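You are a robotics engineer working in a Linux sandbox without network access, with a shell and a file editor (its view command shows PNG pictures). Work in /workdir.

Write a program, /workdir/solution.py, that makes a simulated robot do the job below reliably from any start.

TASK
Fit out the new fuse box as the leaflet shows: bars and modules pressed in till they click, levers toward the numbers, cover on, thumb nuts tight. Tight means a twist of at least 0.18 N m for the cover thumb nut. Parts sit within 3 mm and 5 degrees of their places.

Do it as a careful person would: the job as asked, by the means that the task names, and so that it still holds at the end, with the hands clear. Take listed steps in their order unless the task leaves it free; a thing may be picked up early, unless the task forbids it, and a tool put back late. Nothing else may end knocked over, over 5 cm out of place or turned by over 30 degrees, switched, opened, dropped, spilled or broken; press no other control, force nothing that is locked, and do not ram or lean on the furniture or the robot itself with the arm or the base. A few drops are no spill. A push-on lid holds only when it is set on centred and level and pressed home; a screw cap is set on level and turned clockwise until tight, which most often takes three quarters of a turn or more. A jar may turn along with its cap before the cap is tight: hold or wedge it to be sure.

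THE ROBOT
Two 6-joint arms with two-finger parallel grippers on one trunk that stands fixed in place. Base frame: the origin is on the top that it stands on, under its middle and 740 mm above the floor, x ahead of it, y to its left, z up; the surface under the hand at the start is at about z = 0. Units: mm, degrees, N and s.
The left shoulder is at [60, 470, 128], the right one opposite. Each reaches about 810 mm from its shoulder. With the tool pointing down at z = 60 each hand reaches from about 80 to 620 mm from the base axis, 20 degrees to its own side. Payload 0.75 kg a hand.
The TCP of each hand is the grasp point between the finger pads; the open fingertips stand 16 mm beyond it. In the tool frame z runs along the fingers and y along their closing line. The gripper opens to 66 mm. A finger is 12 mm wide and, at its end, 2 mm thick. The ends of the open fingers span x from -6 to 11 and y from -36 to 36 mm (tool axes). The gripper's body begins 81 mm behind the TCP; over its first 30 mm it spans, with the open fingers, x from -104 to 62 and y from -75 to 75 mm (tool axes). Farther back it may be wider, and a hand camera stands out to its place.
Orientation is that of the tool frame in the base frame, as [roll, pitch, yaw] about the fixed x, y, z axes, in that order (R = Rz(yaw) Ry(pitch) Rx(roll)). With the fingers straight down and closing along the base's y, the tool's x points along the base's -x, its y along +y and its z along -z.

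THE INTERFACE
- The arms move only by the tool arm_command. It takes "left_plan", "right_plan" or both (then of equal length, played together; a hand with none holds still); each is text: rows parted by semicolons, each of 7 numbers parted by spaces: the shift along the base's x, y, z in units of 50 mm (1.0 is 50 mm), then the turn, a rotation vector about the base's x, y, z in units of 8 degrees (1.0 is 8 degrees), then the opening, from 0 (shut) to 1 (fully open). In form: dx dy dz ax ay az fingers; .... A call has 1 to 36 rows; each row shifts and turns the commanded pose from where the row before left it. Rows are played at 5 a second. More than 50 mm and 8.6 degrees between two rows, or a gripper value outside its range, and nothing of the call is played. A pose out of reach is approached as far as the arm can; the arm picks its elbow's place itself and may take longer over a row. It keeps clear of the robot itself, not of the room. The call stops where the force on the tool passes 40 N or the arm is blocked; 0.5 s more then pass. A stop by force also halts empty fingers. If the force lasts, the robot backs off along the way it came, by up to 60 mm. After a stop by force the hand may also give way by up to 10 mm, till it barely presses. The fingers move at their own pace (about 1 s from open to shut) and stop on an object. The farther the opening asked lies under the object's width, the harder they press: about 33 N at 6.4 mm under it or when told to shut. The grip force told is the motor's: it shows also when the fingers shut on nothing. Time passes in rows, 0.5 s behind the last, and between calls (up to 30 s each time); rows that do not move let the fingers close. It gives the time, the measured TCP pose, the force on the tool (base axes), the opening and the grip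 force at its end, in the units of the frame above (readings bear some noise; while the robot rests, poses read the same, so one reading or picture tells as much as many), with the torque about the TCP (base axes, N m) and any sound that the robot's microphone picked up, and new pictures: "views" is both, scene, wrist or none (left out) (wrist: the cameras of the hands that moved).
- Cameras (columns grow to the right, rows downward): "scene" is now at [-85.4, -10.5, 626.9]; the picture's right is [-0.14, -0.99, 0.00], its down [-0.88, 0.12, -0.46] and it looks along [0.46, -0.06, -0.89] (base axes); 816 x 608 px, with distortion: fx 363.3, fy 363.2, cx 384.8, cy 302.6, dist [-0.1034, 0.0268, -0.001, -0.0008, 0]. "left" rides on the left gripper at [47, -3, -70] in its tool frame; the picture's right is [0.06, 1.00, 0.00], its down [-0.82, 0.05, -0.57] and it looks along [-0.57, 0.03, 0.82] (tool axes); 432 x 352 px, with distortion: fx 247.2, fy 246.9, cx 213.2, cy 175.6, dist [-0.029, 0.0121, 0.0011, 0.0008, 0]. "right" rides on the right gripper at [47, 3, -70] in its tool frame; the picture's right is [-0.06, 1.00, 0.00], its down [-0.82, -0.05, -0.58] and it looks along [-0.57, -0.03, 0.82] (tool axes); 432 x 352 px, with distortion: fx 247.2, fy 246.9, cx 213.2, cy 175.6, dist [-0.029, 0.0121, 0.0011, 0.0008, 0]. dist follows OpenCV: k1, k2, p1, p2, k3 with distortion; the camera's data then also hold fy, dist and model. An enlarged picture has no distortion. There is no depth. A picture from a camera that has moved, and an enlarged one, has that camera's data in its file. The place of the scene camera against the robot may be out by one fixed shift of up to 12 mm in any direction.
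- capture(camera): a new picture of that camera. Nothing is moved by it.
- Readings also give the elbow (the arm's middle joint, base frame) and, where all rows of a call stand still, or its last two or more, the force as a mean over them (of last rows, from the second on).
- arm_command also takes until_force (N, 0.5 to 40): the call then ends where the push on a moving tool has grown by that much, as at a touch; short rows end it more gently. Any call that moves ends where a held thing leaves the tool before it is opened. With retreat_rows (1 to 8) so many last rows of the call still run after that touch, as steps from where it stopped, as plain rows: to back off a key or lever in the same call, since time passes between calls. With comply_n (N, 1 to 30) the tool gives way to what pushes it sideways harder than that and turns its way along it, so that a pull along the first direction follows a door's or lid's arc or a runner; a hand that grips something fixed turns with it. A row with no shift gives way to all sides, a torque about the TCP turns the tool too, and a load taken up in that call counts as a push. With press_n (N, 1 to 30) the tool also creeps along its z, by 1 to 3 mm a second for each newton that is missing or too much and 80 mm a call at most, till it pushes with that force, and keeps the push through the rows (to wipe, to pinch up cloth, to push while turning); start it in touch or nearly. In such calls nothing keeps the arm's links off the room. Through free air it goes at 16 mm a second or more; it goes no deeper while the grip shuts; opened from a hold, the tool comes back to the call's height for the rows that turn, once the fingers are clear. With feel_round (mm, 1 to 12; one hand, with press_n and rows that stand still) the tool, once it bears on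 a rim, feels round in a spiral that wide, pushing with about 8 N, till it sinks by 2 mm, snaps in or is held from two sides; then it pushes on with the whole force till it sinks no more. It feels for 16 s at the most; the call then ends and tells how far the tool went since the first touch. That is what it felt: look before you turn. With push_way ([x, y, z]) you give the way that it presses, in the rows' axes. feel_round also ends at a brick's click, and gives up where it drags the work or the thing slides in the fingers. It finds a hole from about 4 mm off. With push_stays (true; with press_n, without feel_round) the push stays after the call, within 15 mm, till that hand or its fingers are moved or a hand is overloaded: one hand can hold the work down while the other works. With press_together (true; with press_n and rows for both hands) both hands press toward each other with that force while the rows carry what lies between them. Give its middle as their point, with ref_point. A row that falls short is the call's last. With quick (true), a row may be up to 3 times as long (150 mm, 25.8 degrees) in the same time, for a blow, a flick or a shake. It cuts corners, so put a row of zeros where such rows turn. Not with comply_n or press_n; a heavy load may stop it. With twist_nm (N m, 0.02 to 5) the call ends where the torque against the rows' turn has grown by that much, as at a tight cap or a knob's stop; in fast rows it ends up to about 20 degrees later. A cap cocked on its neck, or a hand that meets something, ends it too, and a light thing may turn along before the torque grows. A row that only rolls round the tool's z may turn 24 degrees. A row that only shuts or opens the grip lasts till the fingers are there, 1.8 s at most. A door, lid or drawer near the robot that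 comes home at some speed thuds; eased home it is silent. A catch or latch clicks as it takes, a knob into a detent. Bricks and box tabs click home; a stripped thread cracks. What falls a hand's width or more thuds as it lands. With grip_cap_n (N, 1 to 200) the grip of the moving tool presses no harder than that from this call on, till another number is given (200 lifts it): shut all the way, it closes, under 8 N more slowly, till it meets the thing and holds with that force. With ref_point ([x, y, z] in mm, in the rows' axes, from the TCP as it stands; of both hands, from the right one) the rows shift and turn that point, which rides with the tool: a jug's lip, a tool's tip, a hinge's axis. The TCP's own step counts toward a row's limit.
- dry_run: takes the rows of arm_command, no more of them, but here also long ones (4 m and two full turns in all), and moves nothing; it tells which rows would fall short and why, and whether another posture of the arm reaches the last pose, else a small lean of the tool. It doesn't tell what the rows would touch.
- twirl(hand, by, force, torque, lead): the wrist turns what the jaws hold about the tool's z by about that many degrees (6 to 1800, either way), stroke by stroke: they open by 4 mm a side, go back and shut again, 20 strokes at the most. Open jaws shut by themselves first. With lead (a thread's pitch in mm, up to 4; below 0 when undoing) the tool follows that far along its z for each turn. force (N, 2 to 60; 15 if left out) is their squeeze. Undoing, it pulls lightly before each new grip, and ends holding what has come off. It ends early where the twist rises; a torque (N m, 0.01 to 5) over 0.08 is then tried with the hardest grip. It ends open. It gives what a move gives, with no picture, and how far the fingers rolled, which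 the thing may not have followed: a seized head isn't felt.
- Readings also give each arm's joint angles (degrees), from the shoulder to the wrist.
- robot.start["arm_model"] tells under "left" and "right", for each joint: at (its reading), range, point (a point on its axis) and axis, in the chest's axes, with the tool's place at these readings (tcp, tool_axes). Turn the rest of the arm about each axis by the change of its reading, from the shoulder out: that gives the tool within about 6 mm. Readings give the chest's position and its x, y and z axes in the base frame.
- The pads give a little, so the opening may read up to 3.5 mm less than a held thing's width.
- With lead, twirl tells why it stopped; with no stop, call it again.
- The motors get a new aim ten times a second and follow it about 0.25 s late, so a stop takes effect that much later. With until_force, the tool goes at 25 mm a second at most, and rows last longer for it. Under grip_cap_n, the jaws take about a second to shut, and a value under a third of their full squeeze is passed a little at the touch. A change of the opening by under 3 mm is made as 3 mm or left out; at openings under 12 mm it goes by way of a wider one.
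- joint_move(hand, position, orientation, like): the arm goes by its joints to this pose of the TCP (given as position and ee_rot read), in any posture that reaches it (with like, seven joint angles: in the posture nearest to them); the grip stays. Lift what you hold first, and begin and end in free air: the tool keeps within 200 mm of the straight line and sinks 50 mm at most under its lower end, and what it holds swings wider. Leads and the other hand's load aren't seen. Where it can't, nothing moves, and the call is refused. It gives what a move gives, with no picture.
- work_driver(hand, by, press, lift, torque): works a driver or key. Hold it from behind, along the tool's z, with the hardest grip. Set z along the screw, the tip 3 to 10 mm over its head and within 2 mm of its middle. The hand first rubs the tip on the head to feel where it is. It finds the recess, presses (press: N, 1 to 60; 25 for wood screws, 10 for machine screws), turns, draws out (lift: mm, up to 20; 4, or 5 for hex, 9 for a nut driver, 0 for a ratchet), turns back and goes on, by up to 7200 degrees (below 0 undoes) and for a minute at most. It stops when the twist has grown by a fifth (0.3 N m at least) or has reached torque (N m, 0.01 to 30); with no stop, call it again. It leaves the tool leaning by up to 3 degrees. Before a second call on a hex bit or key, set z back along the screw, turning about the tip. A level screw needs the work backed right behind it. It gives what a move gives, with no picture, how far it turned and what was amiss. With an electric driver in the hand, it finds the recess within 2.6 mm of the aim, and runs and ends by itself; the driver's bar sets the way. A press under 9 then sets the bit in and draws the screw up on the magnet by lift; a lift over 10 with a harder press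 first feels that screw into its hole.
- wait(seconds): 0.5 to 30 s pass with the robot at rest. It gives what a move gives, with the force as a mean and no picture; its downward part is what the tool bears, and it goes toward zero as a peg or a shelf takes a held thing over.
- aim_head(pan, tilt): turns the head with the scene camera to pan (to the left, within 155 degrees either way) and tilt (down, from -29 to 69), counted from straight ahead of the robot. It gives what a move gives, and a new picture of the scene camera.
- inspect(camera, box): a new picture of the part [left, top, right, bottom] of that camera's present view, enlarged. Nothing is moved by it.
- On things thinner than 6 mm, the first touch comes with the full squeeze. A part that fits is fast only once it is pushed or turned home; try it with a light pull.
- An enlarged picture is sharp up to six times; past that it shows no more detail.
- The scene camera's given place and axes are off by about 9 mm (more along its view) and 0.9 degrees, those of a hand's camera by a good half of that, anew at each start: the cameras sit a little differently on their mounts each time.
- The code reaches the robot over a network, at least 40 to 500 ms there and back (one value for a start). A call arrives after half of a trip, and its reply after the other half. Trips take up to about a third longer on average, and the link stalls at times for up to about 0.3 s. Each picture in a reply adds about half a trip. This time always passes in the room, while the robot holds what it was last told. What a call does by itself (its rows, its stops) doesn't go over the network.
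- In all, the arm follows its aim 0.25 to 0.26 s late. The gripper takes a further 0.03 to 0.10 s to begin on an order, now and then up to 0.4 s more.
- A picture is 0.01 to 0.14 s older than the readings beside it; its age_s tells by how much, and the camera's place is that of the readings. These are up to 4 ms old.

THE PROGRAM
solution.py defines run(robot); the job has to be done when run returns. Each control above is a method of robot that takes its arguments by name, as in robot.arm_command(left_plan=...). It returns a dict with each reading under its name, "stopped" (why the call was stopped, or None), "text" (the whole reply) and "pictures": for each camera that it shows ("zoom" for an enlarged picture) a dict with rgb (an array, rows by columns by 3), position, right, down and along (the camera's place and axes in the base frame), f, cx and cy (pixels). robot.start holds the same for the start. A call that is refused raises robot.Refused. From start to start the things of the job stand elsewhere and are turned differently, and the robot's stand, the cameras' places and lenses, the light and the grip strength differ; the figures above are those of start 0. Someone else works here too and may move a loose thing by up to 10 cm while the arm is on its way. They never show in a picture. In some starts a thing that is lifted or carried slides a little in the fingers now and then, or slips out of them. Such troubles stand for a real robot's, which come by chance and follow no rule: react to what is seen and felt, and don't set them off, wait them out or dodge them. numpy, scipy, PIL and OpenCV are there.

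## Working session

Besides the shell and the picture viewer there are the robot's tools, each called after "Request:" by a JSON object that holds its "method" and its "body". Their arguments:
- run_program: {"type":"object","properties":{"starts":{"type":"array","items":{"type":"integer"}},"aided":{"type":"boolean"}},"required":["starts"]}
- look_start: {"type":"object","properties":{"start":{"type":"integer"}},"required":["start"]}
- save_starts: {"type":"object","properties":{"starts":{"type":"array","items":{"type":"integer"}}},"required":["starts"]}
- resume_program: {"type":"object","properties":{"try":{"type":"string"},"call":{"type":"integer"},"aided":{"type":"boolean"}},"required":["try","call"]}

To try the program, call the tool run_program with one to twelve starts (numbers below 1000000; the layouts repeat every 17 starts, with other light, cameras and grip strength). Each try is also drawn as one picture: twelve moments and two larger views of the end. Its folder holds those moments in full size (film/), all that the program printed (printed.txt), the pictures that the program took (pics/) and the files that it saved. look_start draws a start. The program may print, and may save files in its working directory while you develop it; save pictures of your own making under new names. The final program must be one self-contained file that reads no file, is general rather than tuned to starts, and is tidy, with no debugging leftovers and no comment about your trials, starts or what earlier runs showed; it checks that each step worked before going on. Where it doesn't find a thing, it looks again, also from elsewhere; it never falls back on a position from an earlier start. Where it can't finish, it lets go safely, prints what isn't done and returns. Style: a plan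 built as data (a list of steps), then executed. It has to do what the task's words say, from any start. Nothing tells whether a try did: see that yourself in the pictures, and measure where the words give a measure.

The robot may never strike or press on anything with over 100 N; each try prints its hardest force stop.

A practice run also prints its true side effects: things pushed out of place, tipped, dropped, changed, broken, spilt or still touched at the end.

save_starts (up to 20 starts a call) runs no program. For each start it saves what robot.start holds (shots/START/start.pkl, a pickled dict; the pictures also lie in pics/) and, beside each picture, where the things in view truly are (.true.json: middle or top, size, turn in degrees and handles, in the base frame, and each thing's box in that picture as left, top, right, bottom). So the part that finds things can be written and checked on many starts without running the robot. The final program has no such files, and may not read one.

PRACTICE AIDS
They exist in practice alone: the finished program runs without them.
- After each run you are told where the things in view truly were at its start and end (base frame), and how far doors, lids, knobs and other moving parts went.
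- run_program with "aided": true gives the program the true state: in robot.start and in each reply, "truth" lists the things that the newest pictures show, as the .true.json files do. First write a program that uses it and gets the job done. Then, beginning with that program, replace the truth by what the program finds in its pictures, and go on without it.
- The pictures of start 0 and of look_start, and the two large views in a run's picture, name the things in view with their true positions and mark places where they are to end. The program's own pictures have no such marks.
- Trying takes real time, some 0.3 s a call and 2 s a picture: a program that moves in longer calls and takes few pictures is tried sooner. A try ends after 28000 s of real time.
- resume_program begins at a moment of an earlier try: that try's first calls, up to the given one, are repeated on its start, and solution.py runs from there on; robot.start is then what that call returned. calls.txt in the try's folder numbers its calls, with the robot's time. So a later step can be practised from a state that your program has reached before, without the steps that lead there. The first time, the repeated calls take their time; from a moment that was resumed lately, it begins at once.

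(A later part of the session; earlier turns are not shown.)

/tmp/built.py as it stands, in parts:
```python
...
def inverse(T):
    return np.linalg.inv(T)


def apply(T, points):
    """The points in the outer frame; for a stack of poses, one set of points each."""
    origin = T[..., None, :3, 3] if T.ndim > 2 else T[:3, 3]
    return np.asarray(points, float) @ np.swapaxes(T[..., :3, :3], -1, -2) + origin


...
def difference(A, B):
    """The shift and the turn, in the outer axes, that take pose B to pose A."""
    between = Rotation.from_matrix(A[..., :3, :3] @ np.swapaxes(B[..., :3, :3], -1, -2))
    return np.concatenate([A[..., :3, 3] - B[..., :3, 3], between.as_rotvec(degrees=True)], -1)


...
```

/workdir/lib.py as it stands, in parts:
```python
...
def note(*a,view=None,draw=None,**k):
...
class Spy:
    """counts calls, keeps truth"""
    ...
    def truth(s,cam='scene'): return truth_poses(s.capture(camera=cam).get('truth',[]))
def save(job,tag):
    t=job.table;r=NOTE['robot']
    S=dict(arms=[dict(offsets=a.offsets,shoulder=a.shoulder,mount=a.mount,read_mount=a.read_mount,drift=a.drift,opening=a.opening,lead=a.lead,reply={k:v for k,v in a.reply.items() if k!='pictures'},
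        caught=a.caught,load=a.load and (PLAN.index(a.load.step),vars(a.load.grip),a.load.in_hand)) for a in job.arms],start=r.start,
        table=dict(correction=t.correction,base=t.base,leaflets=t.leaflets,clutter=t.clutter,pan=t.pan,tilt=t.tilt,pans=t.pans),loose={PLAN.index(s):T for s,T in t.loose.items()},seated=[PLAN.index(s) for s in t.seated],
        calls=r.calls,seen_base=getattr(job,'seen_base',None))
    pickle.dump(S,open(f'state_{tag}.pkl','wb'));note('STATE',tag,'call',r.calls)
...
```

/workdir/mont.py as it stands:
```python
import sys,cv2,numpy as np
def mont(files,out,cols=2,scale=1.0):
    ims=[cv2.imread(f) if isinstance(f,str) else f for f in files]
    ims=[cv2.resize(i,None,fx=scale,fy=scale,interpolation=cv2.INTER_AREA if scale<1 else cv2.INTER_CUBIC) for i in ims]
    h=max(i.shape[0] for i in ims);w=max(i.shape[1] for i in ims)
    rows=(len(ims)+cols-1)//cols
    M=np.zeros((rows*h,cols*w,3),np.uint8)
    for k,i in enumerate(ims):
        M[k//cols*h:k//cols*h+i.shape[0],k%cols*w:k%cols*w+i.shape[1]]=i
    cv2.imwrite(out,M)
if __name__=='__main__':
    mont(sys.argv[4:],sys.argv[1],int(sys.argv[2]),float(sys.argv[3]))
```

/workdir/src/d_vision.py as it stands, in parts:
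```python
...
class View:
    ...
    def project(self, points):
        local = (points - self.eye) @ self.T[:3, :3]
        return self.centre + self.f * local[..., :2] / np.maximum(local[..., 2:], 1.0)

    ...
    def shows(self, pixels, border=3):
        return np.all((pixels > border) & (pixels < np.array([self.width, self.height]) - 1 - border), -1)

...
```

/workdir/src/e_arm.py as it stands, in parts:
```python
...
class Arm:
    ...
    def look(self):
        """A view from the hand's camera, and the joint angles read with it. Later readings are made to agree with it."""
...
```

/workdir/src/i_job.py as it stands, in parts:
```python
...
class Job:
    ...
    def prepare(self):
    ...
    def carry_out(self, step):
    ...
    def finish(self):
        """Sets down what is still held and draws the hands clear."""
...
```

```bash
cd /workdir; cat src/c_parts.py; ls shots/14 shots/14/pics
```

```text
# ---------------------------------------------------------------------------
# The things of the job. The base's x runs along the rail toward slot 10, its y away from the numbers
# ---------------------------------------------------------------------------

SIDES = (-1, 1)
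SLOT_PITCH, STUD_X, STUD_Y, HOLDER_X, HOLDER_Y = 18.0, 98.0, -60.0, 46.0, 61.6
FLOOR, RAIL_TOP, BLADE_TOP, HOLDER_FLOOR, HOLDER_TOP, POST_TOP, STUD_TOP = 23.3, 29.0, 32.8, 35.5, 41.0, 71.2, 81.0
FINGER_END, FULL_OPENING = np.array([3.4, 0.0, 16.0]), 66.0
WIDEST_RELEASE = 64.4  # any wider, a bar could wedge between its brass's end and its body's


def base_pieces():
    pieces = [block("wood", -135, 135, -98, 98, 0, 18), block("floor", -114.3, 114.3, -79.2, 79.2, 18, FLOOR),
              *frame("white", 0, 0, (116.9, 81.8), (114.3, 79.2), 18, 38.6),
              block("steel", -100.5, 100.5, -17, 17, FLOOR, RAIL_TOP)]
    pieces += [block("copper", x - 0.5, x + 0.5, 24, 34.8, FLOOR, BLADE_TOP) for x in (np.arange(10) - 4.5) * SLOT_PITCH]
    for side in SIDES:
        x = side * HOLDER_X
        pieces += [block("white", x - 38.2, x + 38.2, HOLDER_Y - 10.7, HOLDER_Y + 10.7, FLOOR, HOLDER_FLOOR),
                   *frame("white", x, HOLDER_Y, (38.2, 10.7), (35.5, 8.0), HOLDER_FLOOR, HOLDER_TOP),
                   rod("white", side * 104, 60, 6, FLOOR, POST_TOP), rod("white", side * STUD_X, STUD_Y, 7, FLOOR, POST_TOP),
                   rod("brass", side * STUD_X, STUD_Y, 2.9, POST_TOP, STUD_TOP, 12)]
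    return pieces


def module_pieces(slots, nose, lever=None):
    """A body on two feet, one of them slit for the blades; on top the nose with its lever and label."""
    w = slots * SLOT_PITCH / 2 - 0.4
    pieces = [block("grey", -w, w, -40.5, 40.5, 10, 44), block(nose, -w, w, -22.5, 22.5, 44, 65.6),
              loft("grey", (0.8 - w, w - 0.8, -40.5, -19.5, 0), (-w, w, -40.5, -17.9, 2.2), (-w, w, -40.5, -17.9, 10))]
    blades = (np.arange(slots) - (slots - 1) / 2) * SLOT_PITCH
    pieces += [loft("grey", (a + 0.8, b - 0.8, 19.5, 40.5, 0), (a, b, 17.9, 40.5, 2.2), (a, b, 17.9, 40.5, 10))
               for a, b in zip([-w, *blades + 1.1], [*blades - 1.1, w])]
    if lever:
        pieces += [loft(lever, (1.9 - w, w - 1.9, -18, -7.6, 65.6), (1.9 - w, w - 1.9, -18, -13, 74)),
                   block("white", 1.4 - w, w - 1.4, 3, 19.1, 65.6, 66.3)]
    return pieces


def bar_pieces(colour):
    return [loft(colour, (-34, 34, -6, 6, 0), (-35, 35, -7, 7, 1.6), (-35, 35, -7, 7, 18)),
            block("brass", -31, 31, -4, 4, 18, 22.8), *(rod("grey", x, 0, 2.8, 22.8, 23.5, 9) for x in np.arange(-3, 4) * 8.5)]


def cover_pieces():
    return [*frame("white", 0, 0, (121, 86), (118, 83), 0, 41), *frame("white", 0, 0, (121, 86), (91, 23.5), 41, 44),
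            block("slate", -45, 45, -59.7, -44, 44, 61.2),
            *(rod("dark", side * STUD_X, STUD_Y, 4, 44, 44.2, 12) for side in SIDES)]


def finger_pieces(opening, padding=0.0, whole=False):
    levels = ((-1.6, 8.4, 0.0, 1.5, 16), (-14.8, 16.2, 3.6, 18.4, -22))
    if whole:
        levels = (levels[0], (-22, 24, 4.0, 28.0, -42), (-22, 24, 4.0, 30.0, -62))
    return [loft("dark", *((x0 - padding, x1 + padding, side * (opening / 2 + inner - padding),
                            side * (opening / 2 + outer + padding), z + padding) for x0, x1, inner, outer, z in levels))
            for side in SIDES]


@lru_cache(maxsize=None)
def fingers(opening):
    """The fingers as they hide things from the hand's camera."""
    return Shape(finger_pieces(opening, 1.5, True))


@lru_cache(maxsize=None)
def finger_cloud(opening):
    return Shape(finger_pieces(opening, whole=True), 7).cloud


GRIPPER_BODY = Shape([block("dark", -32, 30, -77, 77, -102, -78), block("dark", -107, -32, -26, 26, -135, -88),
                      block("dark", 30, 64, -14, 14, -94, -66), block("dark", -40, 38, -32, 32, -225, -102)], 15)


@dataclass(eq=False)
class Grip:
    """A way to hold a part: the tool's pose in the part's frame."""
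    T: np.ndarray
    width: float
    opening: float
    seat_cost: float = np.inf
    pick_cost: float = 0.0
    beside: float = 0.0  # the fingers come down this far off the part, along its z
    spare: bool = False  # the fingers come along their own length, not straight down

    def is_like(self, other):
        return size(self.T[:3, :3].ravel() - other.T[:3, :3].ravel()) < 0.5

    def before(self, T, distance):
        """The tool's pose that far short of this grip on a part at T: over it, but square to the closing line."""
        if self.spare:
            return T @ self.T @ shift(z=-distance)
        tool = T @ shift(z=self.beside) @ self.T
        up = unit((0, 0, 1) - tool[..., 2:3, 1] * tool[..., :3, 1])
        return pose(up * np.asarray(distance)[..., None]) @ tool


def grips(end, way, width, opening, **notes):
    """The two grips that bring the fingers' ends to a point, with the tool turned by `way` from straight down."""
    return [Grip(pose(end) @ way @ DOWN @ turn(2, flip) @ pose(-FINGER_END), width, opening, **notes) for flip in (0, 180)]


def module_grips(slots):
    """By the ends of the nose, from above or slanting from either side; when it lies, also by label and underside."""
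    found = []
    for lean in (0, 15, -15, 30, -30, 45, -45, 60, -60, 75, -75, 90, -90):
        sine = np.sin(np.radians(lean))
        end = (-sine * (4.0 if slots == 1 else 1.0), 0, 50.0 + 2.5 * abs(sine) + max(0.0, abs(lean) - 55) / 6)
        found += grips(end, turn(1, lean), 45, 59, seat_cost={0: 0, 15: 8}.get(lean, np.inf))
    for grip in found:
        grip.seat_cost += 1.5 * (grip.T[0, 0] < 0)  # from the neighbour's side the hand's camera sees less
    for side, lean in itertools.product(SIDES, (0, 15, -15, 28, -28)):
        way = turn(1, side * 90) @ turn(2, 90) @ turn(1, lean)
        end = (side * (slots * SLOT_PITCH / 2 - 11.0), 5.0 - 5.0 * way[1, 2], 38.0)
        found += grips(end, way, 56, FULL_OPENING, pick_cost=5)
    return found


def bar_grips():
    """Across the body when it stands; across body and brass when it lies; by the brass's ends to stand it up."""
    found = []
    for lean in (0, 18, -18, 35, -35):
        low = 5.0 * abs(np.sin(np.radians(lean)))
        found += grips((0, 0, 12.5 + low * 0.7), turn(1, lean), 14, 26, seat_cost={0: 0, 18: 8}.get(abs(lean), np.inf))
        for side in SIDES:
            found += grips((0, side * (3.5 - low), 11.5), turn(0, side * 90) @ turn(1, lean), 23, 36)
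    for side, lean in itertools.product(SIDES, (30, 38, 46, 54, 62)):
        sine, cosine = np.sin(np.radians(lean)), np.cos(np.radians(lean))
        found += grips((0, side * (4.5 - 5.0 * cosine), 18.0 + 5.0 * sine), turn(0, side * lean) @ turn(2, 90), 62, 66,
                       beside=4.5)
    return found


def nut_grips():
    """Across the knurl: from above to screw it on, slanting to fetch it from afar."""
    return [grip for yaw in range(0, 180, 30) for lean in (0, 20, -20, 35, -35)
            for grip in grips((0, 0, 4.0 + abs(lean) / 12), turn(2, yaw) @ turn(1, lean), 26, 40, seat_cost=np.inf if lean else 0)]


def cover_grips():
    return [grip for lean in (0, 15, -15, 30, -30)
            for grip in grips((0, -52, 46.0 + abs(lean) / 12), turn(1, lean), 16, 30, seat_cost=abs(lean) / 5)]


ACROSS_X, ACROSS_Y, ACROSS_Z = turn(2, 90), np.eye(4), turn(0, 90)


def module_pinches(slots):
    width = slots * SLOT_PITCH - 1
    pinches = [((0, y, z), ACROSS_X, width) for y, z in ((0, 26), (-28, 12), (28, 12), (-28, 32), (28, 32), (0, 54))]
    for x in (-1, 1) if slots == 1 else (-10, 0, 10):
        pinches += [((x, 0, 56), ACROSS_Y, 45), ((x, 11, 38), ACROSS_Z, 56)]
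        for side in SIDES:
            pinches += [((x, side * 29.2, 3.5), ACROSS_Y, 23), ((x, side * 33, 22), ACROSS_Z, 44)]
    return pinches


BAR_PINCHES = [pinch for x in (-25, -12, 0, 12, 25) for pinch in (((x, 0, 10), ACROSS_Y, 14), ((x, 0, 11.5), ACROSS_Z, 23))]
NUT_PINCHES = [((0, 0, 11.4), turn(2, yaw), 26) for yaw in range(0, 180, 30)]
COVER_PINCHES = [((x, -52, 53), ACROSS_Y, 16) for x in (-25, 0, 25)]


@dataclass(eq=False)
class Kind:
    """A shape, the colour that gives it away, the ways it can rest and be held, and the turns that change nothing.

    It is set down only on the first few of its sides, each at the cost of its unsteadiness.
    A pinch is a place where fingers can close on it: a point, a turn of the closing line, and the width there."""
    shape: Shape
    colour: str
    sides: tuple = (np.eye(4),)
    unsteadiness: tuple = (0,)
    grips: list = field(default_factory=list)
    pinches: list = field(default_factory=list)
    symmetries: tuple = (0,)
    swing: float = 180.0

    @cached_property
    def spare_grips(self):
        """For awkward places: grips on all its pinches, from every side on which the part itself leaves room."""
        found = []
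        for (point, closing, width), play in itertools.product(self.pinches, (10, 5)):
            opening, cost = min(width + play, FULL_OPENING), 14 - play / 2
            swept = np.vstack([finger_cloud(width + 3), *(finger_cloud(opening) - (0, 0, back) for back in (0, 4, 12, 24))])
            for angle, depth in itertools.product(range(0, 360, 12), (2, 6)):
                way = closing @ turn(1, angle)
                pair = grips(point - depth * way[:3, 2], way, width, opening, pick_cost=cost - depth / 2, spare=True)
                found += [grip for grip in pair if self.shape.gaps(apply(grip.T, swept)).min() > 0.3]
        return found

    @cached_property
    def rests(self):
        """Its poses on the table, with its middle over the origin."""
        turned = [apply(side, self.shape.vertices) for side in self.sides]
        return np.array([pose(-np.r_[(v.min(0) + v.max(0))[:2] / 2, v[:, 2].min()]) @ side
                         for v, side in zip(turned, self.sides)])

    def rest_of(self, T):
        return self.rests[np.argmax(self.rests[:, 2, :3] @ T[2, :3])]

    def levelled(self, T):
        """The nearest pose in which it rests on the table."""
        between, middle = T @ inverse(self.rest_of(T)), apply(T, self.shape.middle)
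        level = turn(2, np.degrees(np.arctan2(between[1, 0] - between[0, 1], between[0, 0] + between[1, 1]))) @ self.rest_of(T)
        return shift(*(middle - apply(level, self.shape.middle))[:2]) @ level

    def lies_flat(self, T):
        return size(difference(self.levelled(T), T)) < 4.5

    def lookalikes(self, T):
        """The ways in which it could rest in the same place and direction."""
        return [T @ inverse(self.rest_of(T)) @ turn(2, yaw) @ rest for rest in self.rests for yaw in (0, 180)]


def module(slots, nose, lever=None):
    sides = (np.eye(4), turn(1, -90), turn(1, 90))
    return Kind(Shape(module_pieces(slots, nose, lever), 1.5), nose, sides, (0, 0, 0), module_grips(slots), module_pinches(slots))


def bar(colour):
    sides = (np.eye(4), turn(0, 90), turn(1, 90), turn(0, 180))
    return Kind(Shape(bar_pieces(colour), 1.2), colour, sides, (0, 0, 9), bar_grips(), BAR_PINCHES, (0, 180))


BASE = Kind(Shape(base_pieces(), 2.5), "steel")
LEAFLET_STEPS = Shape([block("white", -half, half, -212, 212, 0, 275 - 2.7 * half) for half in np.arange(7, 100, 5)])
LEAFLET = Kind(Shape([loft("white", (-96.5, 96.5, -210, 210, 0), (-1.5, 1.5, -210, 210, 265))], 6), "white", swing=10.0)
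COVER = Kind(Shape(cover_pieces(), 2.5), "slate", grips=cover_grips(), pinches=COVER_PINCHES)
NUT = Kind(Shape([rod("dark", 0, 0, 12.7, 5.8, 17, 24), rod("brass", 0, 0, 7, 0, 5.8)], 1.2), "dark",
           (np.eye(4), turn(0, 90), turn(0, 180)), (0, 6), nut_grips(), NUT_PINCHES, tuple(range(0, 360, 30)))


@dataclass(eq=False)
class Fastening:
    """How a part comes home. The heights count from its seat."""
    action: str
    over: float  # it passes over the other parts
    stages: tuple  # it is lined up
    guided: float  # it is within its guides
    resting: float  # it bears on its catch, seat or thread
    beside: float = 0.0  # how far aside it comes down, to keep off a neighbour
    dodge: float = 0.0  # how far it moves toward an end that has come down on something
    stroke: int = 0  # how far it is turned with each grip, given room


CLIP = Fastening("click_in", 50, (24, 12), 4.0, 3.0)
FIRST_ON_RAIL = Fastening("click_in", 60, (28, 15), 7.5, 5.0)
NEXT_ON_RAIL = Fastening("click_in", 82, (32, 15), 7.5, 5.0, beside=6.0)
LAY_ON = Fastening("lay_on", 60, (36, 23), 5.0, 0.0, dodge=1.2)
SCREW_ON = Fastening("screw_on", 35, (22, 15), 7.0, 5.5, stroke=180)
PITCH, TWIST = 1.0, 0.25


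@dataclass(eq=False)
class Step:
    """One part of the leaflet: its seat on the base, and how it is fastened there."""
    name: str
    kind: Kind
    seat: np.ndarray
    fastening: Fastening

    def within_guides(self, T):
        """Whether the part, at this pose on the base, only has to be fastened."""
        off = min(difference(T, self.seat @ turn(2, np.array(self.kind.symmetries, float))), key=size)
        return size(off[:2]) < 3.5 and off[2] < self.fastening.guided + 1 and size(off[3:]) < 18


def slot(first, last=None):
    return shift(((first + (last or first)) / 2 - 5.5) * SLOT_PITCH, 0, FLOOR)


PLAN = [
    Step("neutral bar", bar("blue"), shift(-HOLDER_X, HOLDER_Y, HOLDER_FLOOR), CLIP),
    Step("earth bar", bar("green"), shift(HOLDER_X, HOLDER_Y, HOLDER_FLOOR), CLIP),
    Step("main switch", module(2, "red", "dark"), slot(1, 2), FIRST_ON_RAIL),
    Step("earth leakage switch", module(2, "dark", "white"), slot(3, 4), NEXT_ON_RAIL),
    Step("yellow breaker", module(1, "yellow", "dark"), slot(5), NEXT_ON_RAIL),
    Step("blue breaker", module(1, "blue", "dark"), slot(6), NEXT_ON_RAIL),
    Step("orange breaker", module(1, "orange", "dark"), slot(7), NEXT_ON_RAIL),
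    Step("green breaker", module(1, "green", "dark"), slot(8), NEXT_ON_RAIL),
    Step("purple breaker", module(1, "purple", "dark"), slot(9), NEXT_ON_RAIL),
    Step("blank module", module(1, "white"), slot(10), NEXT_ON_RAIL),
    Step("cover", COVER, shift(0, 0, POST_TOP - 41), LAY_ON),
    Step("first thumb nut", NUT, shift(-STUD_X, STUD_Y, POST_TOP + 3), SCREW_ON),
    Step("second thumb nut", NUT, shift(STUD_X, STUD_Y, POST_TOP + 3), SCREW_ON),
]
shots/14:
pics
start.pkl

shots/14/pics:
000_left.json
000_left.png
000_left.true.json
000_right.json
000_right.png
000_right.true.json
000_scene.json
000_scene.png
000_scene.true.json
```

```bash
cd /workdir; cat > dev_full.py <<'E'
import sys; sys.path.insert(0,'/workdir')
from lib import *
import traceback
def run(robot):
    robot=Spy(robot);t0=time.time()
    try:
        job=Job(robot);job.prepare();save(job,'prep')
        for T in job.table.leaflets:
            if job.table.view.shows(job.table.view.project(T[:3,3]),0): note('leaflet',view=job.table.look(apply(T,LEAFLET.shape.vertices)))
        for k,st in enumerate(PLAN):
            job.carry_out(st);save(job,str(k))
            t=robot.truth()
            if 'base' in t and st.name in t: note('TRUTH',st.name,difference(inverse(t['base'])@t[st.name],st.seat),t['base'][:2,3])
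        job.finish();print('DONE cpu %.0f real %.0f'%(time.process_time(),time.time()-t0))
    except Exception: note('FAILED',traceback.format_exc());print(traceback.format_exc()[-120:])
E
cp dev_full.py solution.py; cp -r src old/src_036
```

```text
(no output)
```

Request:
{"method": "run_program", "body": {"starts": [116,117,118,124,130], "aided": true}}

```text
start 116: the program ran to its end; ended at 1067 s after 800 calls; force stops 0; side effects: unit nut0 is still touched; picture: runs/036_start116/film.png
truly, at the start (base frame, mm): fuse box base middle [263.0, -30.0, 42.0], turned -88.0 degrees; fuse box cover middle [225.0, 258.0, 31.0], turned -84.0 degrees; neutral terminal bar middle [399.0, 320.0, 7.0], turned 138.0 degrees; earth terminal bar middle [405.0, 167.0, 7.0], turned 98.0 degrees; main switch middle [515.0, -284.0, 18.0], turned 0.0 degrees; earth leakage switch middle [399.0, -468.0, 18.0], turned 1.0 degrees; circuit breaker middle [164.0, -336.0, 37.0], turned -74.0 degrees; circuit breaker middle [214.0, -209.0, 37.0], turned -69.0 degrees; circuit breaker middle [244.0, -435.0, 37.0], turned -68.0 degrees; circuit breaker middle [289.0, -325.0, 37.0], turned -108.0 degrees; circuit breaker middle [266.0, -375.0, 37.0], turned -90.0 degrees; blank module middle [422.0, -308.0, 9.0], turned -175.0 degrees; cover thumb nut middle [439.0, 4.0, 9.0], turned 30.0 degrees; cover thumb nut middle [365.0, 246.0, 9.0], turned 90.0 degrees; fuse box leaflet middle [589.0, -5.0, 133.0], turned -90.0 degrees; stripped gear middle [220.0, -560.0, 10.0], turned -90.0 degrees
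truly, at the end (base frame, mm): fuse box base middle [264.0, -28.0, 42.0], turned -89.0 degrees; fuse box cover middle [265.0, -29.0, 62.0], turned -89.0 degrees; neutral terminal bar middle [325.0, 19.0, 48.0], turned 91.0 degrees; earth terminal bar middle [326.0, -73.0, 48.0], turned -89.0 degrees; main switch middle [263.0, 44.0, 61.0], turned -89.0 degrees; earth leakage switch middle [263.0, 8.0, 61.0], turned -89.0 degrees; circuit breaker middle [264.0, -20.0, 61.0], turned -89.0 degrees; circuit breaker middle [264.0, -37.0, 61.0], turned -89.0 degrees; circuit breaker middle [265.0, -56.0, 61.0], turned -89.0 degrees; circuit breaker middle [265.0, -74.0, 62.0], turned -89.0 degrees; circuit breaker middle [266.0, -92.0, 61.0], turned -89.0 degrees; blank module middle [266.0, -110.0, 57.0], turned -89.0 degrees; cover thumb nut middle [412.0, 547.0, 384.0], turned -76.0 degrees; cover thumb nut middle [365.0, 246.0, 9.0], turned 90.0 degrees; wing nut middle [380.0, 525.0, 11.0], turned -98.0 degrees; wing nut middle [440.0, 570.0, 11.0], turned -70.0 degrees
{step.name} is not fitted: {reason}")
lib.Trouble: the first thumb nut is not fitted: no grip brings it toward its seat

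start 117: the program ran to its end; ended at 315 s after 311 calls; force stops 0; side effects: none; picture: runs/036_start117/film.png
truly, at the start (base frame, mm): fuse box base middle [201.0, -41.0, 42.0], turned 73.0 degrees; fuse box cover middle [133.0, 258.0, 31.0], turned -6.0 degrees; neutral terminal bar middle [597.0, 275.0, 7.0], turned 40.0 degrees; earth terminal bar middle [395.0, 253.0, 7.0], turned 38.0 degrees; main switch middle [525.0, -375.0, 18.0], turned -86.0 degrees; earth leakage switch middle [416.0, -233.0, 18.0], turned 78.0 degrees; circuit breaker middle [267.0, -326.0, 37.0], turned -110.0 degrees; circuit breaker middle [282.0, -232.0, 37.0], turned -86.0 degrees; circuit breaker middle [280.0, -421.0, 37.0], turned -100.0 degrees; circuit breaker middle [299.0, -275.0, 37.0], turned -85.0 degrees; circuit breaker middle [369.0, -363.0, 37.0], turned -115.0 degrees; blank module middle [100.0, -273.0, 9.0], turned -164.0 degrees; cover thumb nut middle [397.0, -66.0, 9.0], turned -91.0 degrees; cover thumb nut middle [396.0, -9.0, 9.0], turned -170.0 degrees; fuse box leaflet middle [587.0, -2.0, 133.0], turned -91.0 degrees; stripped gear middle [220.0, -560.0, 10.0], turned -90.0 degrees
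truly, at the end (base frame, mm): fuse box base middle [201.0, -41.0, 42.0], turned 73.0 degrees; fuse box cover middle [133.0, 258.0, 31.0], turned -6.0 degrees; neutral terminal bar middle [597.0, 275.0, 7.0], turned 40.0 degrees; earth terminal bar middle [395.0, 253.0, 7.0], turned 38.0 degrees; main switch middle [525.0, -375.0, 18.0], turned -86.0 degrees; earth leakage switch middle [416.0, -233.0, 18.0], turned 78.0 degrees; circuit breaker middle [267.0, -326.0, 37.0], turned -110.0 degrees; circuit breaker middle [282.0, -232.0, 37.0], turned -86.0 degrees; circuit breaker middle [280.0, -421.0, 37.0], turned -100.0 degrees; circuit breaker middle [299.0, -275.0, 37.0], turned -85.0 degrees; circuit breaker middle [369.0, -363.0, 37.0], turned -115.0 degrees; blank module middle [100.0, -273.0, 9.0], turned -164.0 degrees; cover thumb nut middle [397.0, -66.0, 9.0], turned -91.0 degrees; cover thumb nut middle [396.0, -9.0, 9.0], turned -170.0 degrees; wing nut middle [380.0, 525.0, 11.0], turned -98.0 degrees; wing nut middle [440.0, 570.0, 11.0], turned -70.0 degrees
the {step.name} is not fitted: {reason}")
lib.Trouble: the neutral bar is not fitted: no grip brings it toward its seat

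start 118: the program ran to its end; ended at 1878 s after 1086 calls; force stops 0; side effects: none; picture: runs/036_start118/film.png
truly, at the start (base frame, mm): fuse box base middle [286.0, -107.0, 42.0], turned -89.0 degrees; fuse box cover middle [256.0, 198.0, 31.0], turned -117.0 degrees; neutral terminal bar middle [453.0, 271.0, 7.0], turned -29.0 degrees; earth terminal bar middle [431.0, 192.0, 7.0], turned -112.0 degrees; main switch middle [354.0, -551.0, 18.0], turned -109.0 degrees; earth leakage switch middle [546.0, -467.0, 18.0], turned 18.0 degrees; circuit breaker middle [233.0, -371.0, 37.0], turned -87.0 degrees; circuit breaker middle [193.0, -286.0, 37.0], turned -86.0 degrees; circuit breaker middle [218.0, -486.0, 37.0], turned -93.0 degrees; circuit breaker middle [317.0, -317.0, 37.0], turned -82.0 degrees; circuit breaker middle [214.0, -436.0, 37.0], turned -100.0 degrees; blank module middle [351.0, -413.0, 9.0], turned 13.0 degrees; cover thumb nut middle [436.0, 32.0, 9.0], turned -167.0 degrees; cover thumb nut middle [419.0, -328.0, 9.0], turned 142.0 degrees; stripped gear middle [220.0, -610.0, 10.0], turned -90.0 degrees; fuse box leaflet middle [571.0, -63.0, 133.0], turned -90.0 degrees
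truly, at the end (base frame, mm): fuse box base middle [286.0, -108.0, 42.0], turned -89.0 degrees; fuse box cover middle [287.0, -108.0, 62.0], turned -89.0 degrees; main switch middle [286.0, -36.0, 61.0], turned -89.0 degrees; earth leakage switch middle [286.0, -72.0, 61.0], turned -89.0 degrees; circuit breaker middle [287.0, -99.0, 62.0], turned -89.0 degrees; circuit breaker middle [287.0, -117.0, 61.0], turned -89.0 degrees; circuit breaker middle [287.0, -135.0, 61.0], turned -89.0 degrees; circuit breaker middle [287.0, -152.0, 61.0], turned -89.0 degrees; circuit breaker middle [287.0, -171.0, 62.0], turned -89.0 degrees; blank module middle [288.0, -189.0, 58.0], turned -89.0 degrees; cover thumb nut middle [227.0, -206.0, 83.0], turned 30.0 degrees; cover thumb nut middle [225.0, -10.0, 83.0], turned 164.0 degrees; wing nut middle [380.0, 550.0, 11.0], turned -78.0 degrees; wing nut middle [440.0, 520.0, 11.0], turned -70.0 degrees; wing nut middle [380.0, 475.0, 11.0], turned -98.0 degrees; wing nut middle [440.0, 445.0, 11.0], turned -86.0 degrees
/workdir/src/g_table.py:213: RuntimeWarning: invalid value encountered in divide
  shares = novelty.score(kind.shape, np.array([fit.T for fit in fits]), 2.0) / scores.max()
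DONE cpu 205 real 2478

start 124: the program ran to its end; ended at 397 s after 277 calls; force stops 0; side effects: unit main is still touched; picture: runs/036_start124/film.png
truly, at the start (base frame, mm): fuse box base middle [204.0, 68.0, 42.0], turned -174.0 degrees; fuse box cover middle [330.0, 384.0, 31.0], turned -172.0 degrees; neutral terminal bar middle [419.0, 49.0, 7.0], turned 162.0 degrees; earth terminal bar middle [543.0, 399.0, 7.0], turned -128.0 degrees; main switch middle [416.0, -50.0, 37.0], turned -103.0 degrees; earth leakage switch middle [314.0, -401.0, 18.0], turned -19.0 degrees; circuit breaker middle [151.0, -123.0, 37.0], turned -84.0 degrees; circuit breaker middle [284.0, -82.0, 37.0], turned -113.0 degrees; circuit breaker middle [187.0, -225.0, 37.0], turned -95.0 degrees; circuit breaker middle [298.0, -165.0, 37.0], turned -53.0 degrees; circuit breaker middle [177.0, -300.0, 37.0], turned -60.0 degrees; blank module middle [436.0, -286.0, 9.0], turned -143.0 degrees; cover thumb nut middle [337.0, -238.0, 9.0], turned 15.0 degrees; cover thumb nut middle [389.0, 239.0, 9.0], turned 123.0 degrees; fuse box leaflet middle [594.0, 100.0, 133.0], turned -89.0 degrees; stripped gear middle [220.0, -460.0, 10.0], turned -90.0 degrees
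truly, at the end (base frame, mm): fuse box base middle [204.0, 68.0, 42.0], turned -174.0 degrees; fuse box cover middle [330.0, 384.0, 31.0], turned -172.0 degrees; neutral terminal bar middle [256.0, 12.0, 48.0], turned 6.0 degrees; earth terminal bar middle [165.0, 3.0, 48.0], turned 6.0 degrees; main switch middle [278.0, 77.0, 128.0], turned -174.0 degrees; circuit breaker middle [151.0, -123.0, 37.0], turned -84.0 degrees; circuit breaker middle [284.0, -82.0, 37.0], turned -113.0 degrees; circuit breaker middle [187.0, -225.0, 37.0], turned -95.0 degrees; circuit breaker middle [298.0, -165.0, 37.0], turned -53.0 degrees; circuit breaker middle [177.0, -300.0, 37.0], turned -60.0 degrees; blank module middle [436.0, -286.0, 9.0], turned -143.0 degrees; cover thumb nut middle [389.0, 239.0, 9.0], turned 123.0 degrees; fuse box leaflet middle [594.0, 100.0, 133.0], turned -89.0 degrees; line cleat middle [370.0, 525.0, 13.0], turned -84.0 degrees; wing nut middle [440.0, 595.0, 11.0], turned -86.0 degrees; wing nut middle [380.0, 625.0, 11.0], turned -98.0 degrees
  r = _umath_linalg.det(a, signature=signature)
lgerror_svd_nonconvergence
    raise LinAlgError("SVD did not converge")
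numpy.linalg.LinAlgError: SVD did not converge

start 130: the program ran to its end; ended at 1806 s after 1088 calls; force stops 0; side effects: unit nut0 is still touched; picture: runs/036_start130/film.png
truly, at the start (base frame, mm): fuse box base middle [263.0, -1.0, 42.0], turned 83.0 degrees; fuse box cover middle [299.0, 276.0, 31.0], turned 174.0 degrees; neutral terminal bar middle [494.0, 257.0, 7.0], turned -70.0 degrees; earth terminal bar middle [596.0, 271.0, 7.0], turned 160.0 degrees; main switch middle [387.0, -296.0, 18.0], turned -111.0 degrees; earth leakage switch middle [543.0, -351.0, 18.0], turned -50.0 degrees; circuit breaker middle [271.0, -323.0, 37.0], turned -100.0 degrees; circuit breaker middle [168.0, -221.0, 37.0], turned -102.0 degrees; circuit breaker middle [372.0, -461.0, 37.0], turned -117.0 degrees; circuit breaker middle [332.0, -177.0, 37.0], turned -84.0 degrees; circuit breaker middle [134.0, -360.0, 37.0], turned -113.0 degrees; blank module middle [236.0, -454.0, 9.0], turned 49.0 degrees; cover thumb nut middle [446.0, 44.0, 9.0], turned 120.0 degrees; cover thumb nut middle [432.0, -196.0, 9.0], turned -113.0 degrees; fuse box leaflet middle [596.0, -18.0, 133.0], turned -90.0 degrees; stripped gear middle [220.0, -560.0, 10.0], turned -90.0 degrees
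truly, at the end (base frame, mm): fuse box base middle [263.0, -1.0, 42.0], turned 83.0 degrees; fuse box cover middle [262.0, -1.0, 62.0], turned 83.0 degrees; earth terminal bar middle [207.0, 52.0, 48.0], turned -97.0 degrees; main switch middle [254.0, -73.0, 61.0], turned 83.0 degrees; earth leakage switch middle [258.0, -37.0, 61.0], turned 83.0 degrees; circuit breaker middle [261.0, -10.0, 62.0], turned 83.0 degrees; circuit breaker middle [263.0, 7.0, 61.0], turned 83.0 degrees; circuit breaker middle [265.0, 25.0, 62.0], turned 83.0 degrees; circuit breaker middle [268.0, 44.0, 61.0], turned 83.0 degrees; circuit breaker middle [270.0, 62.0, 61.0], turned 83.0 degrees; blank module middle [272.0, 80.0, 57.0], turned 84.0 degrees; cover thumb nut middle [445.0, 47.0, 70.0], turned 120.0 degrees; cover thumb nut middle [432.0, -196.0, 9.0], turned -113.0 degrees; fuse box leaflet middle [596.0, -18.0, 133.0], turned -90.0 degrees; line cleat middle [370.0, 425.0, 13.0], turned -84.0 degrees; gearbox leaflet middle [509.0, -775.0, 133.0], turned -90.0 degrees
/workdir/src/f_planning.py:17: RuntimeWarning: invalid value encountered in cast
  return np.clip((points[..., :2] - MAP_LOW) / CELL + 0.5, 0, np.array(MAP_SHAPE) - 1).astype(np.int32)
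/workdir/src/f_planning.py:48: RuntimeWarning: invalid value encountered in cast
  cells, levels = cells_of(points), LEVEL_AT[np.clip(points[..., 2], 0, 700).astype(np.int32)]
^^^^^^^^^^^^^^^^^^^^^^^^^^^^^^^^^^^^^^^^^^^^^^^
IndexError: index -2147483648 is out of bounds for axis 0 with size 701
```

```bash
cd /workdir; cat lg; for s in 116 124 130; do echo == $s; grep -n -E "TROUBLE|FAILED|STATE" runs/036_start$s/log.txt | cut -c1-160 | tail -22; done; tail -32 runs/036_start124/log.txt | cut -c1-200
```

```text
#!/bin/bash
# lg run [from] [to] : brief log
awk -v a=${2:-0} -v b=${3:-999999} '$1>=a && $1<=b && $4!="load" && $4!="base" && $4!="calibration" && $4!="find" && $4!="survey" && $4!="at" && $4!="loose" && $4!="calibrated" && $1 ~ /^[0-9]+$/' /workdir/runs/$1/log.txt | cut -c1-170
== 116
52:52 c120 t184 STATE prep call 120
127:127 c212 t307 STATE 0 call 212
188:188 c291 t417 STATE 1 call 291
252:252 c370 t523 STATE 2 call 370
305:305 c429 t603 STATE 3 call 429
341:341 c465 t645 STATE 4 call 465
374:374 c499 t684 STATE 5 call 499
410:410 c535 t726 STATE 6 call 535
446:446 c569 t765 STATE 7 call 569
482:482 c603 t804 STATE 8 call 603
546:546 c683 t909 STATE 9 call 683
576:576 c713 t951 STATE 10 call 713
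618:618 c760 t1011 TROUBLE first thumb nut it has slid in the fingers
623:623 c766 t1017 TROUBLE first thumb nut no grip brings it toward its seat
628:628 c770 t1017 TROUBLE first thumb nut no grip brings it toward its seat
635:635 c778 t1035 TROUBLE first thumb nut no grip brings it toward its seat
640:640 c783 t1040 TROUBLE first thumb nut no grip brings it toward its seat
645:645 c787 t1040 TROUBLE first thumb nut no grip brings it toward its seat
652:652 c795 t1060 TROUBLE first thumb nut no grip brings it toward its seat
657:657 c800 t1065 TROUBLE first thumb nut no grip brings it toward its seat
658:658 c800 t1065 FAILED Traceback (most recent call last):
== 124
51:51 c114 t179 STATE prep call 114
102:102 c175 t256 STATE 0 call 175
166:166 c260 t366 STATE 1 call 260
179:179 c277 t396 FAILED Traceback (most recent call last):
== 130
52:52 c138 t250 STATE prep call 138
121:121 c225 t399 STATE 0 call 225
195:195 c316 t553 TROUBLE earth bar it does not go home
244:244 c373 t637 TROUBLE earth bar it does not go home
293:293 c432 t724 TROUBLE earth bar it does not go home
344:344 c495 t818 TROUBLE earth bar it does not go home
393:393 c555 t906 TROUBLE earth bar it does not go home
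426:426 c599 t970 STATE 1 call 599
476:476 c658 t1073 STATE 2 call 658
529:529 c718 t1179 STATE 3 call 718
568:568 c755 t1241 STATE 4 call 755
604:604 c790 t1297 STATE 5 call 790
646:646 c831 t1364 STATE 6 call 831
696:696 c890 t1466 STATE 7 call 890
743:743 c948 t1569 STATE 8 call 948
790:790 c1006 t1679 STATE 9 call 1006
865:865 c1070 t1778 STATE 10 call 1070
878:878 c1088 t1805 FAILED Traceback (most recent call last):
174 c269 t382 at 0 [ 0.2  0.1 -0.3 -0.1  0.1 -0.1] [0.2, -0.1, 1.9]
175 c270 t382 loose main switch 0.68 0.68 0.77 [-0.1  0.3  0.4  0.  -0.1  0. ]
176 c270 t382 grip [ 0.1 -0.3 -0.4 -0.   0.2 -0.2]
177 c272 t384 load 0.66 0.66 44.40 [ 0.1  0.2 -0.5 -0.1  0.  -0.2]
178 c274 t386 load 0.79 0.79 44.40 [ 0.  0.  0. -0.  0. -0.]
179 c277 t396 FAILED Traceback (most recent call last):
  File "solution.py", line 11, in run
    job.carry_out(st);save(job,str(k))
    ~~~~~~~~~~~~~^^^^
  File "/workdir/src/i_job.py", line 407, in carry_out
    return self.install(step)
           ~~~~~~~~~~~~^^^^^^
  File "/workdir/src/i_job.py", line 364, in install
    self.approach(arm, seat)
    ~~~~~~~~~~~~~^^^^^^^^^^^
  File "/workdir/src/i_job.py", line 264, in approach
    off = self.offset(arm, seat, 3)
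  File "/workdir/src/i_job.py", line 242, in offset
    part = self.sight_load(arm, view, [(self.table.box, self.seen_base)])
  File "/workdir/src/i_job.py", line 137, in sight_load
    note("load", near.quality, far.quality, arm.width, difference(inverse(tool) @ fit.T, load.in_hand), view=view, draw=[(load.shape, fit.T), others[0]])
                                                       ~~~~~~~~~~^^^^^^^^^^^^^^^^^^^^^^^^^^^^^^^^^^^^^
  File "/workdir/src/a_geometry.py", line 69, in difference
    between = Rotation.from_matrix(A[..., :3, :3] @ np.swapaxes(B[..., :3, :3], -1, -2))
  File "scipy/spatial/transform/_rotation.pyx", line 1159, in scipy.spatial.transform._rotation.Rotation.from_matrix
    u, s, vh = gufunc(a, signature=signature)
               ~~~~~~^^^^^^^^^^^^^^^^^^^^^^^^
    raise LinAlgError("SVD did not converge")
numpy.linalg.LinAlgError: SVD did not converge
```

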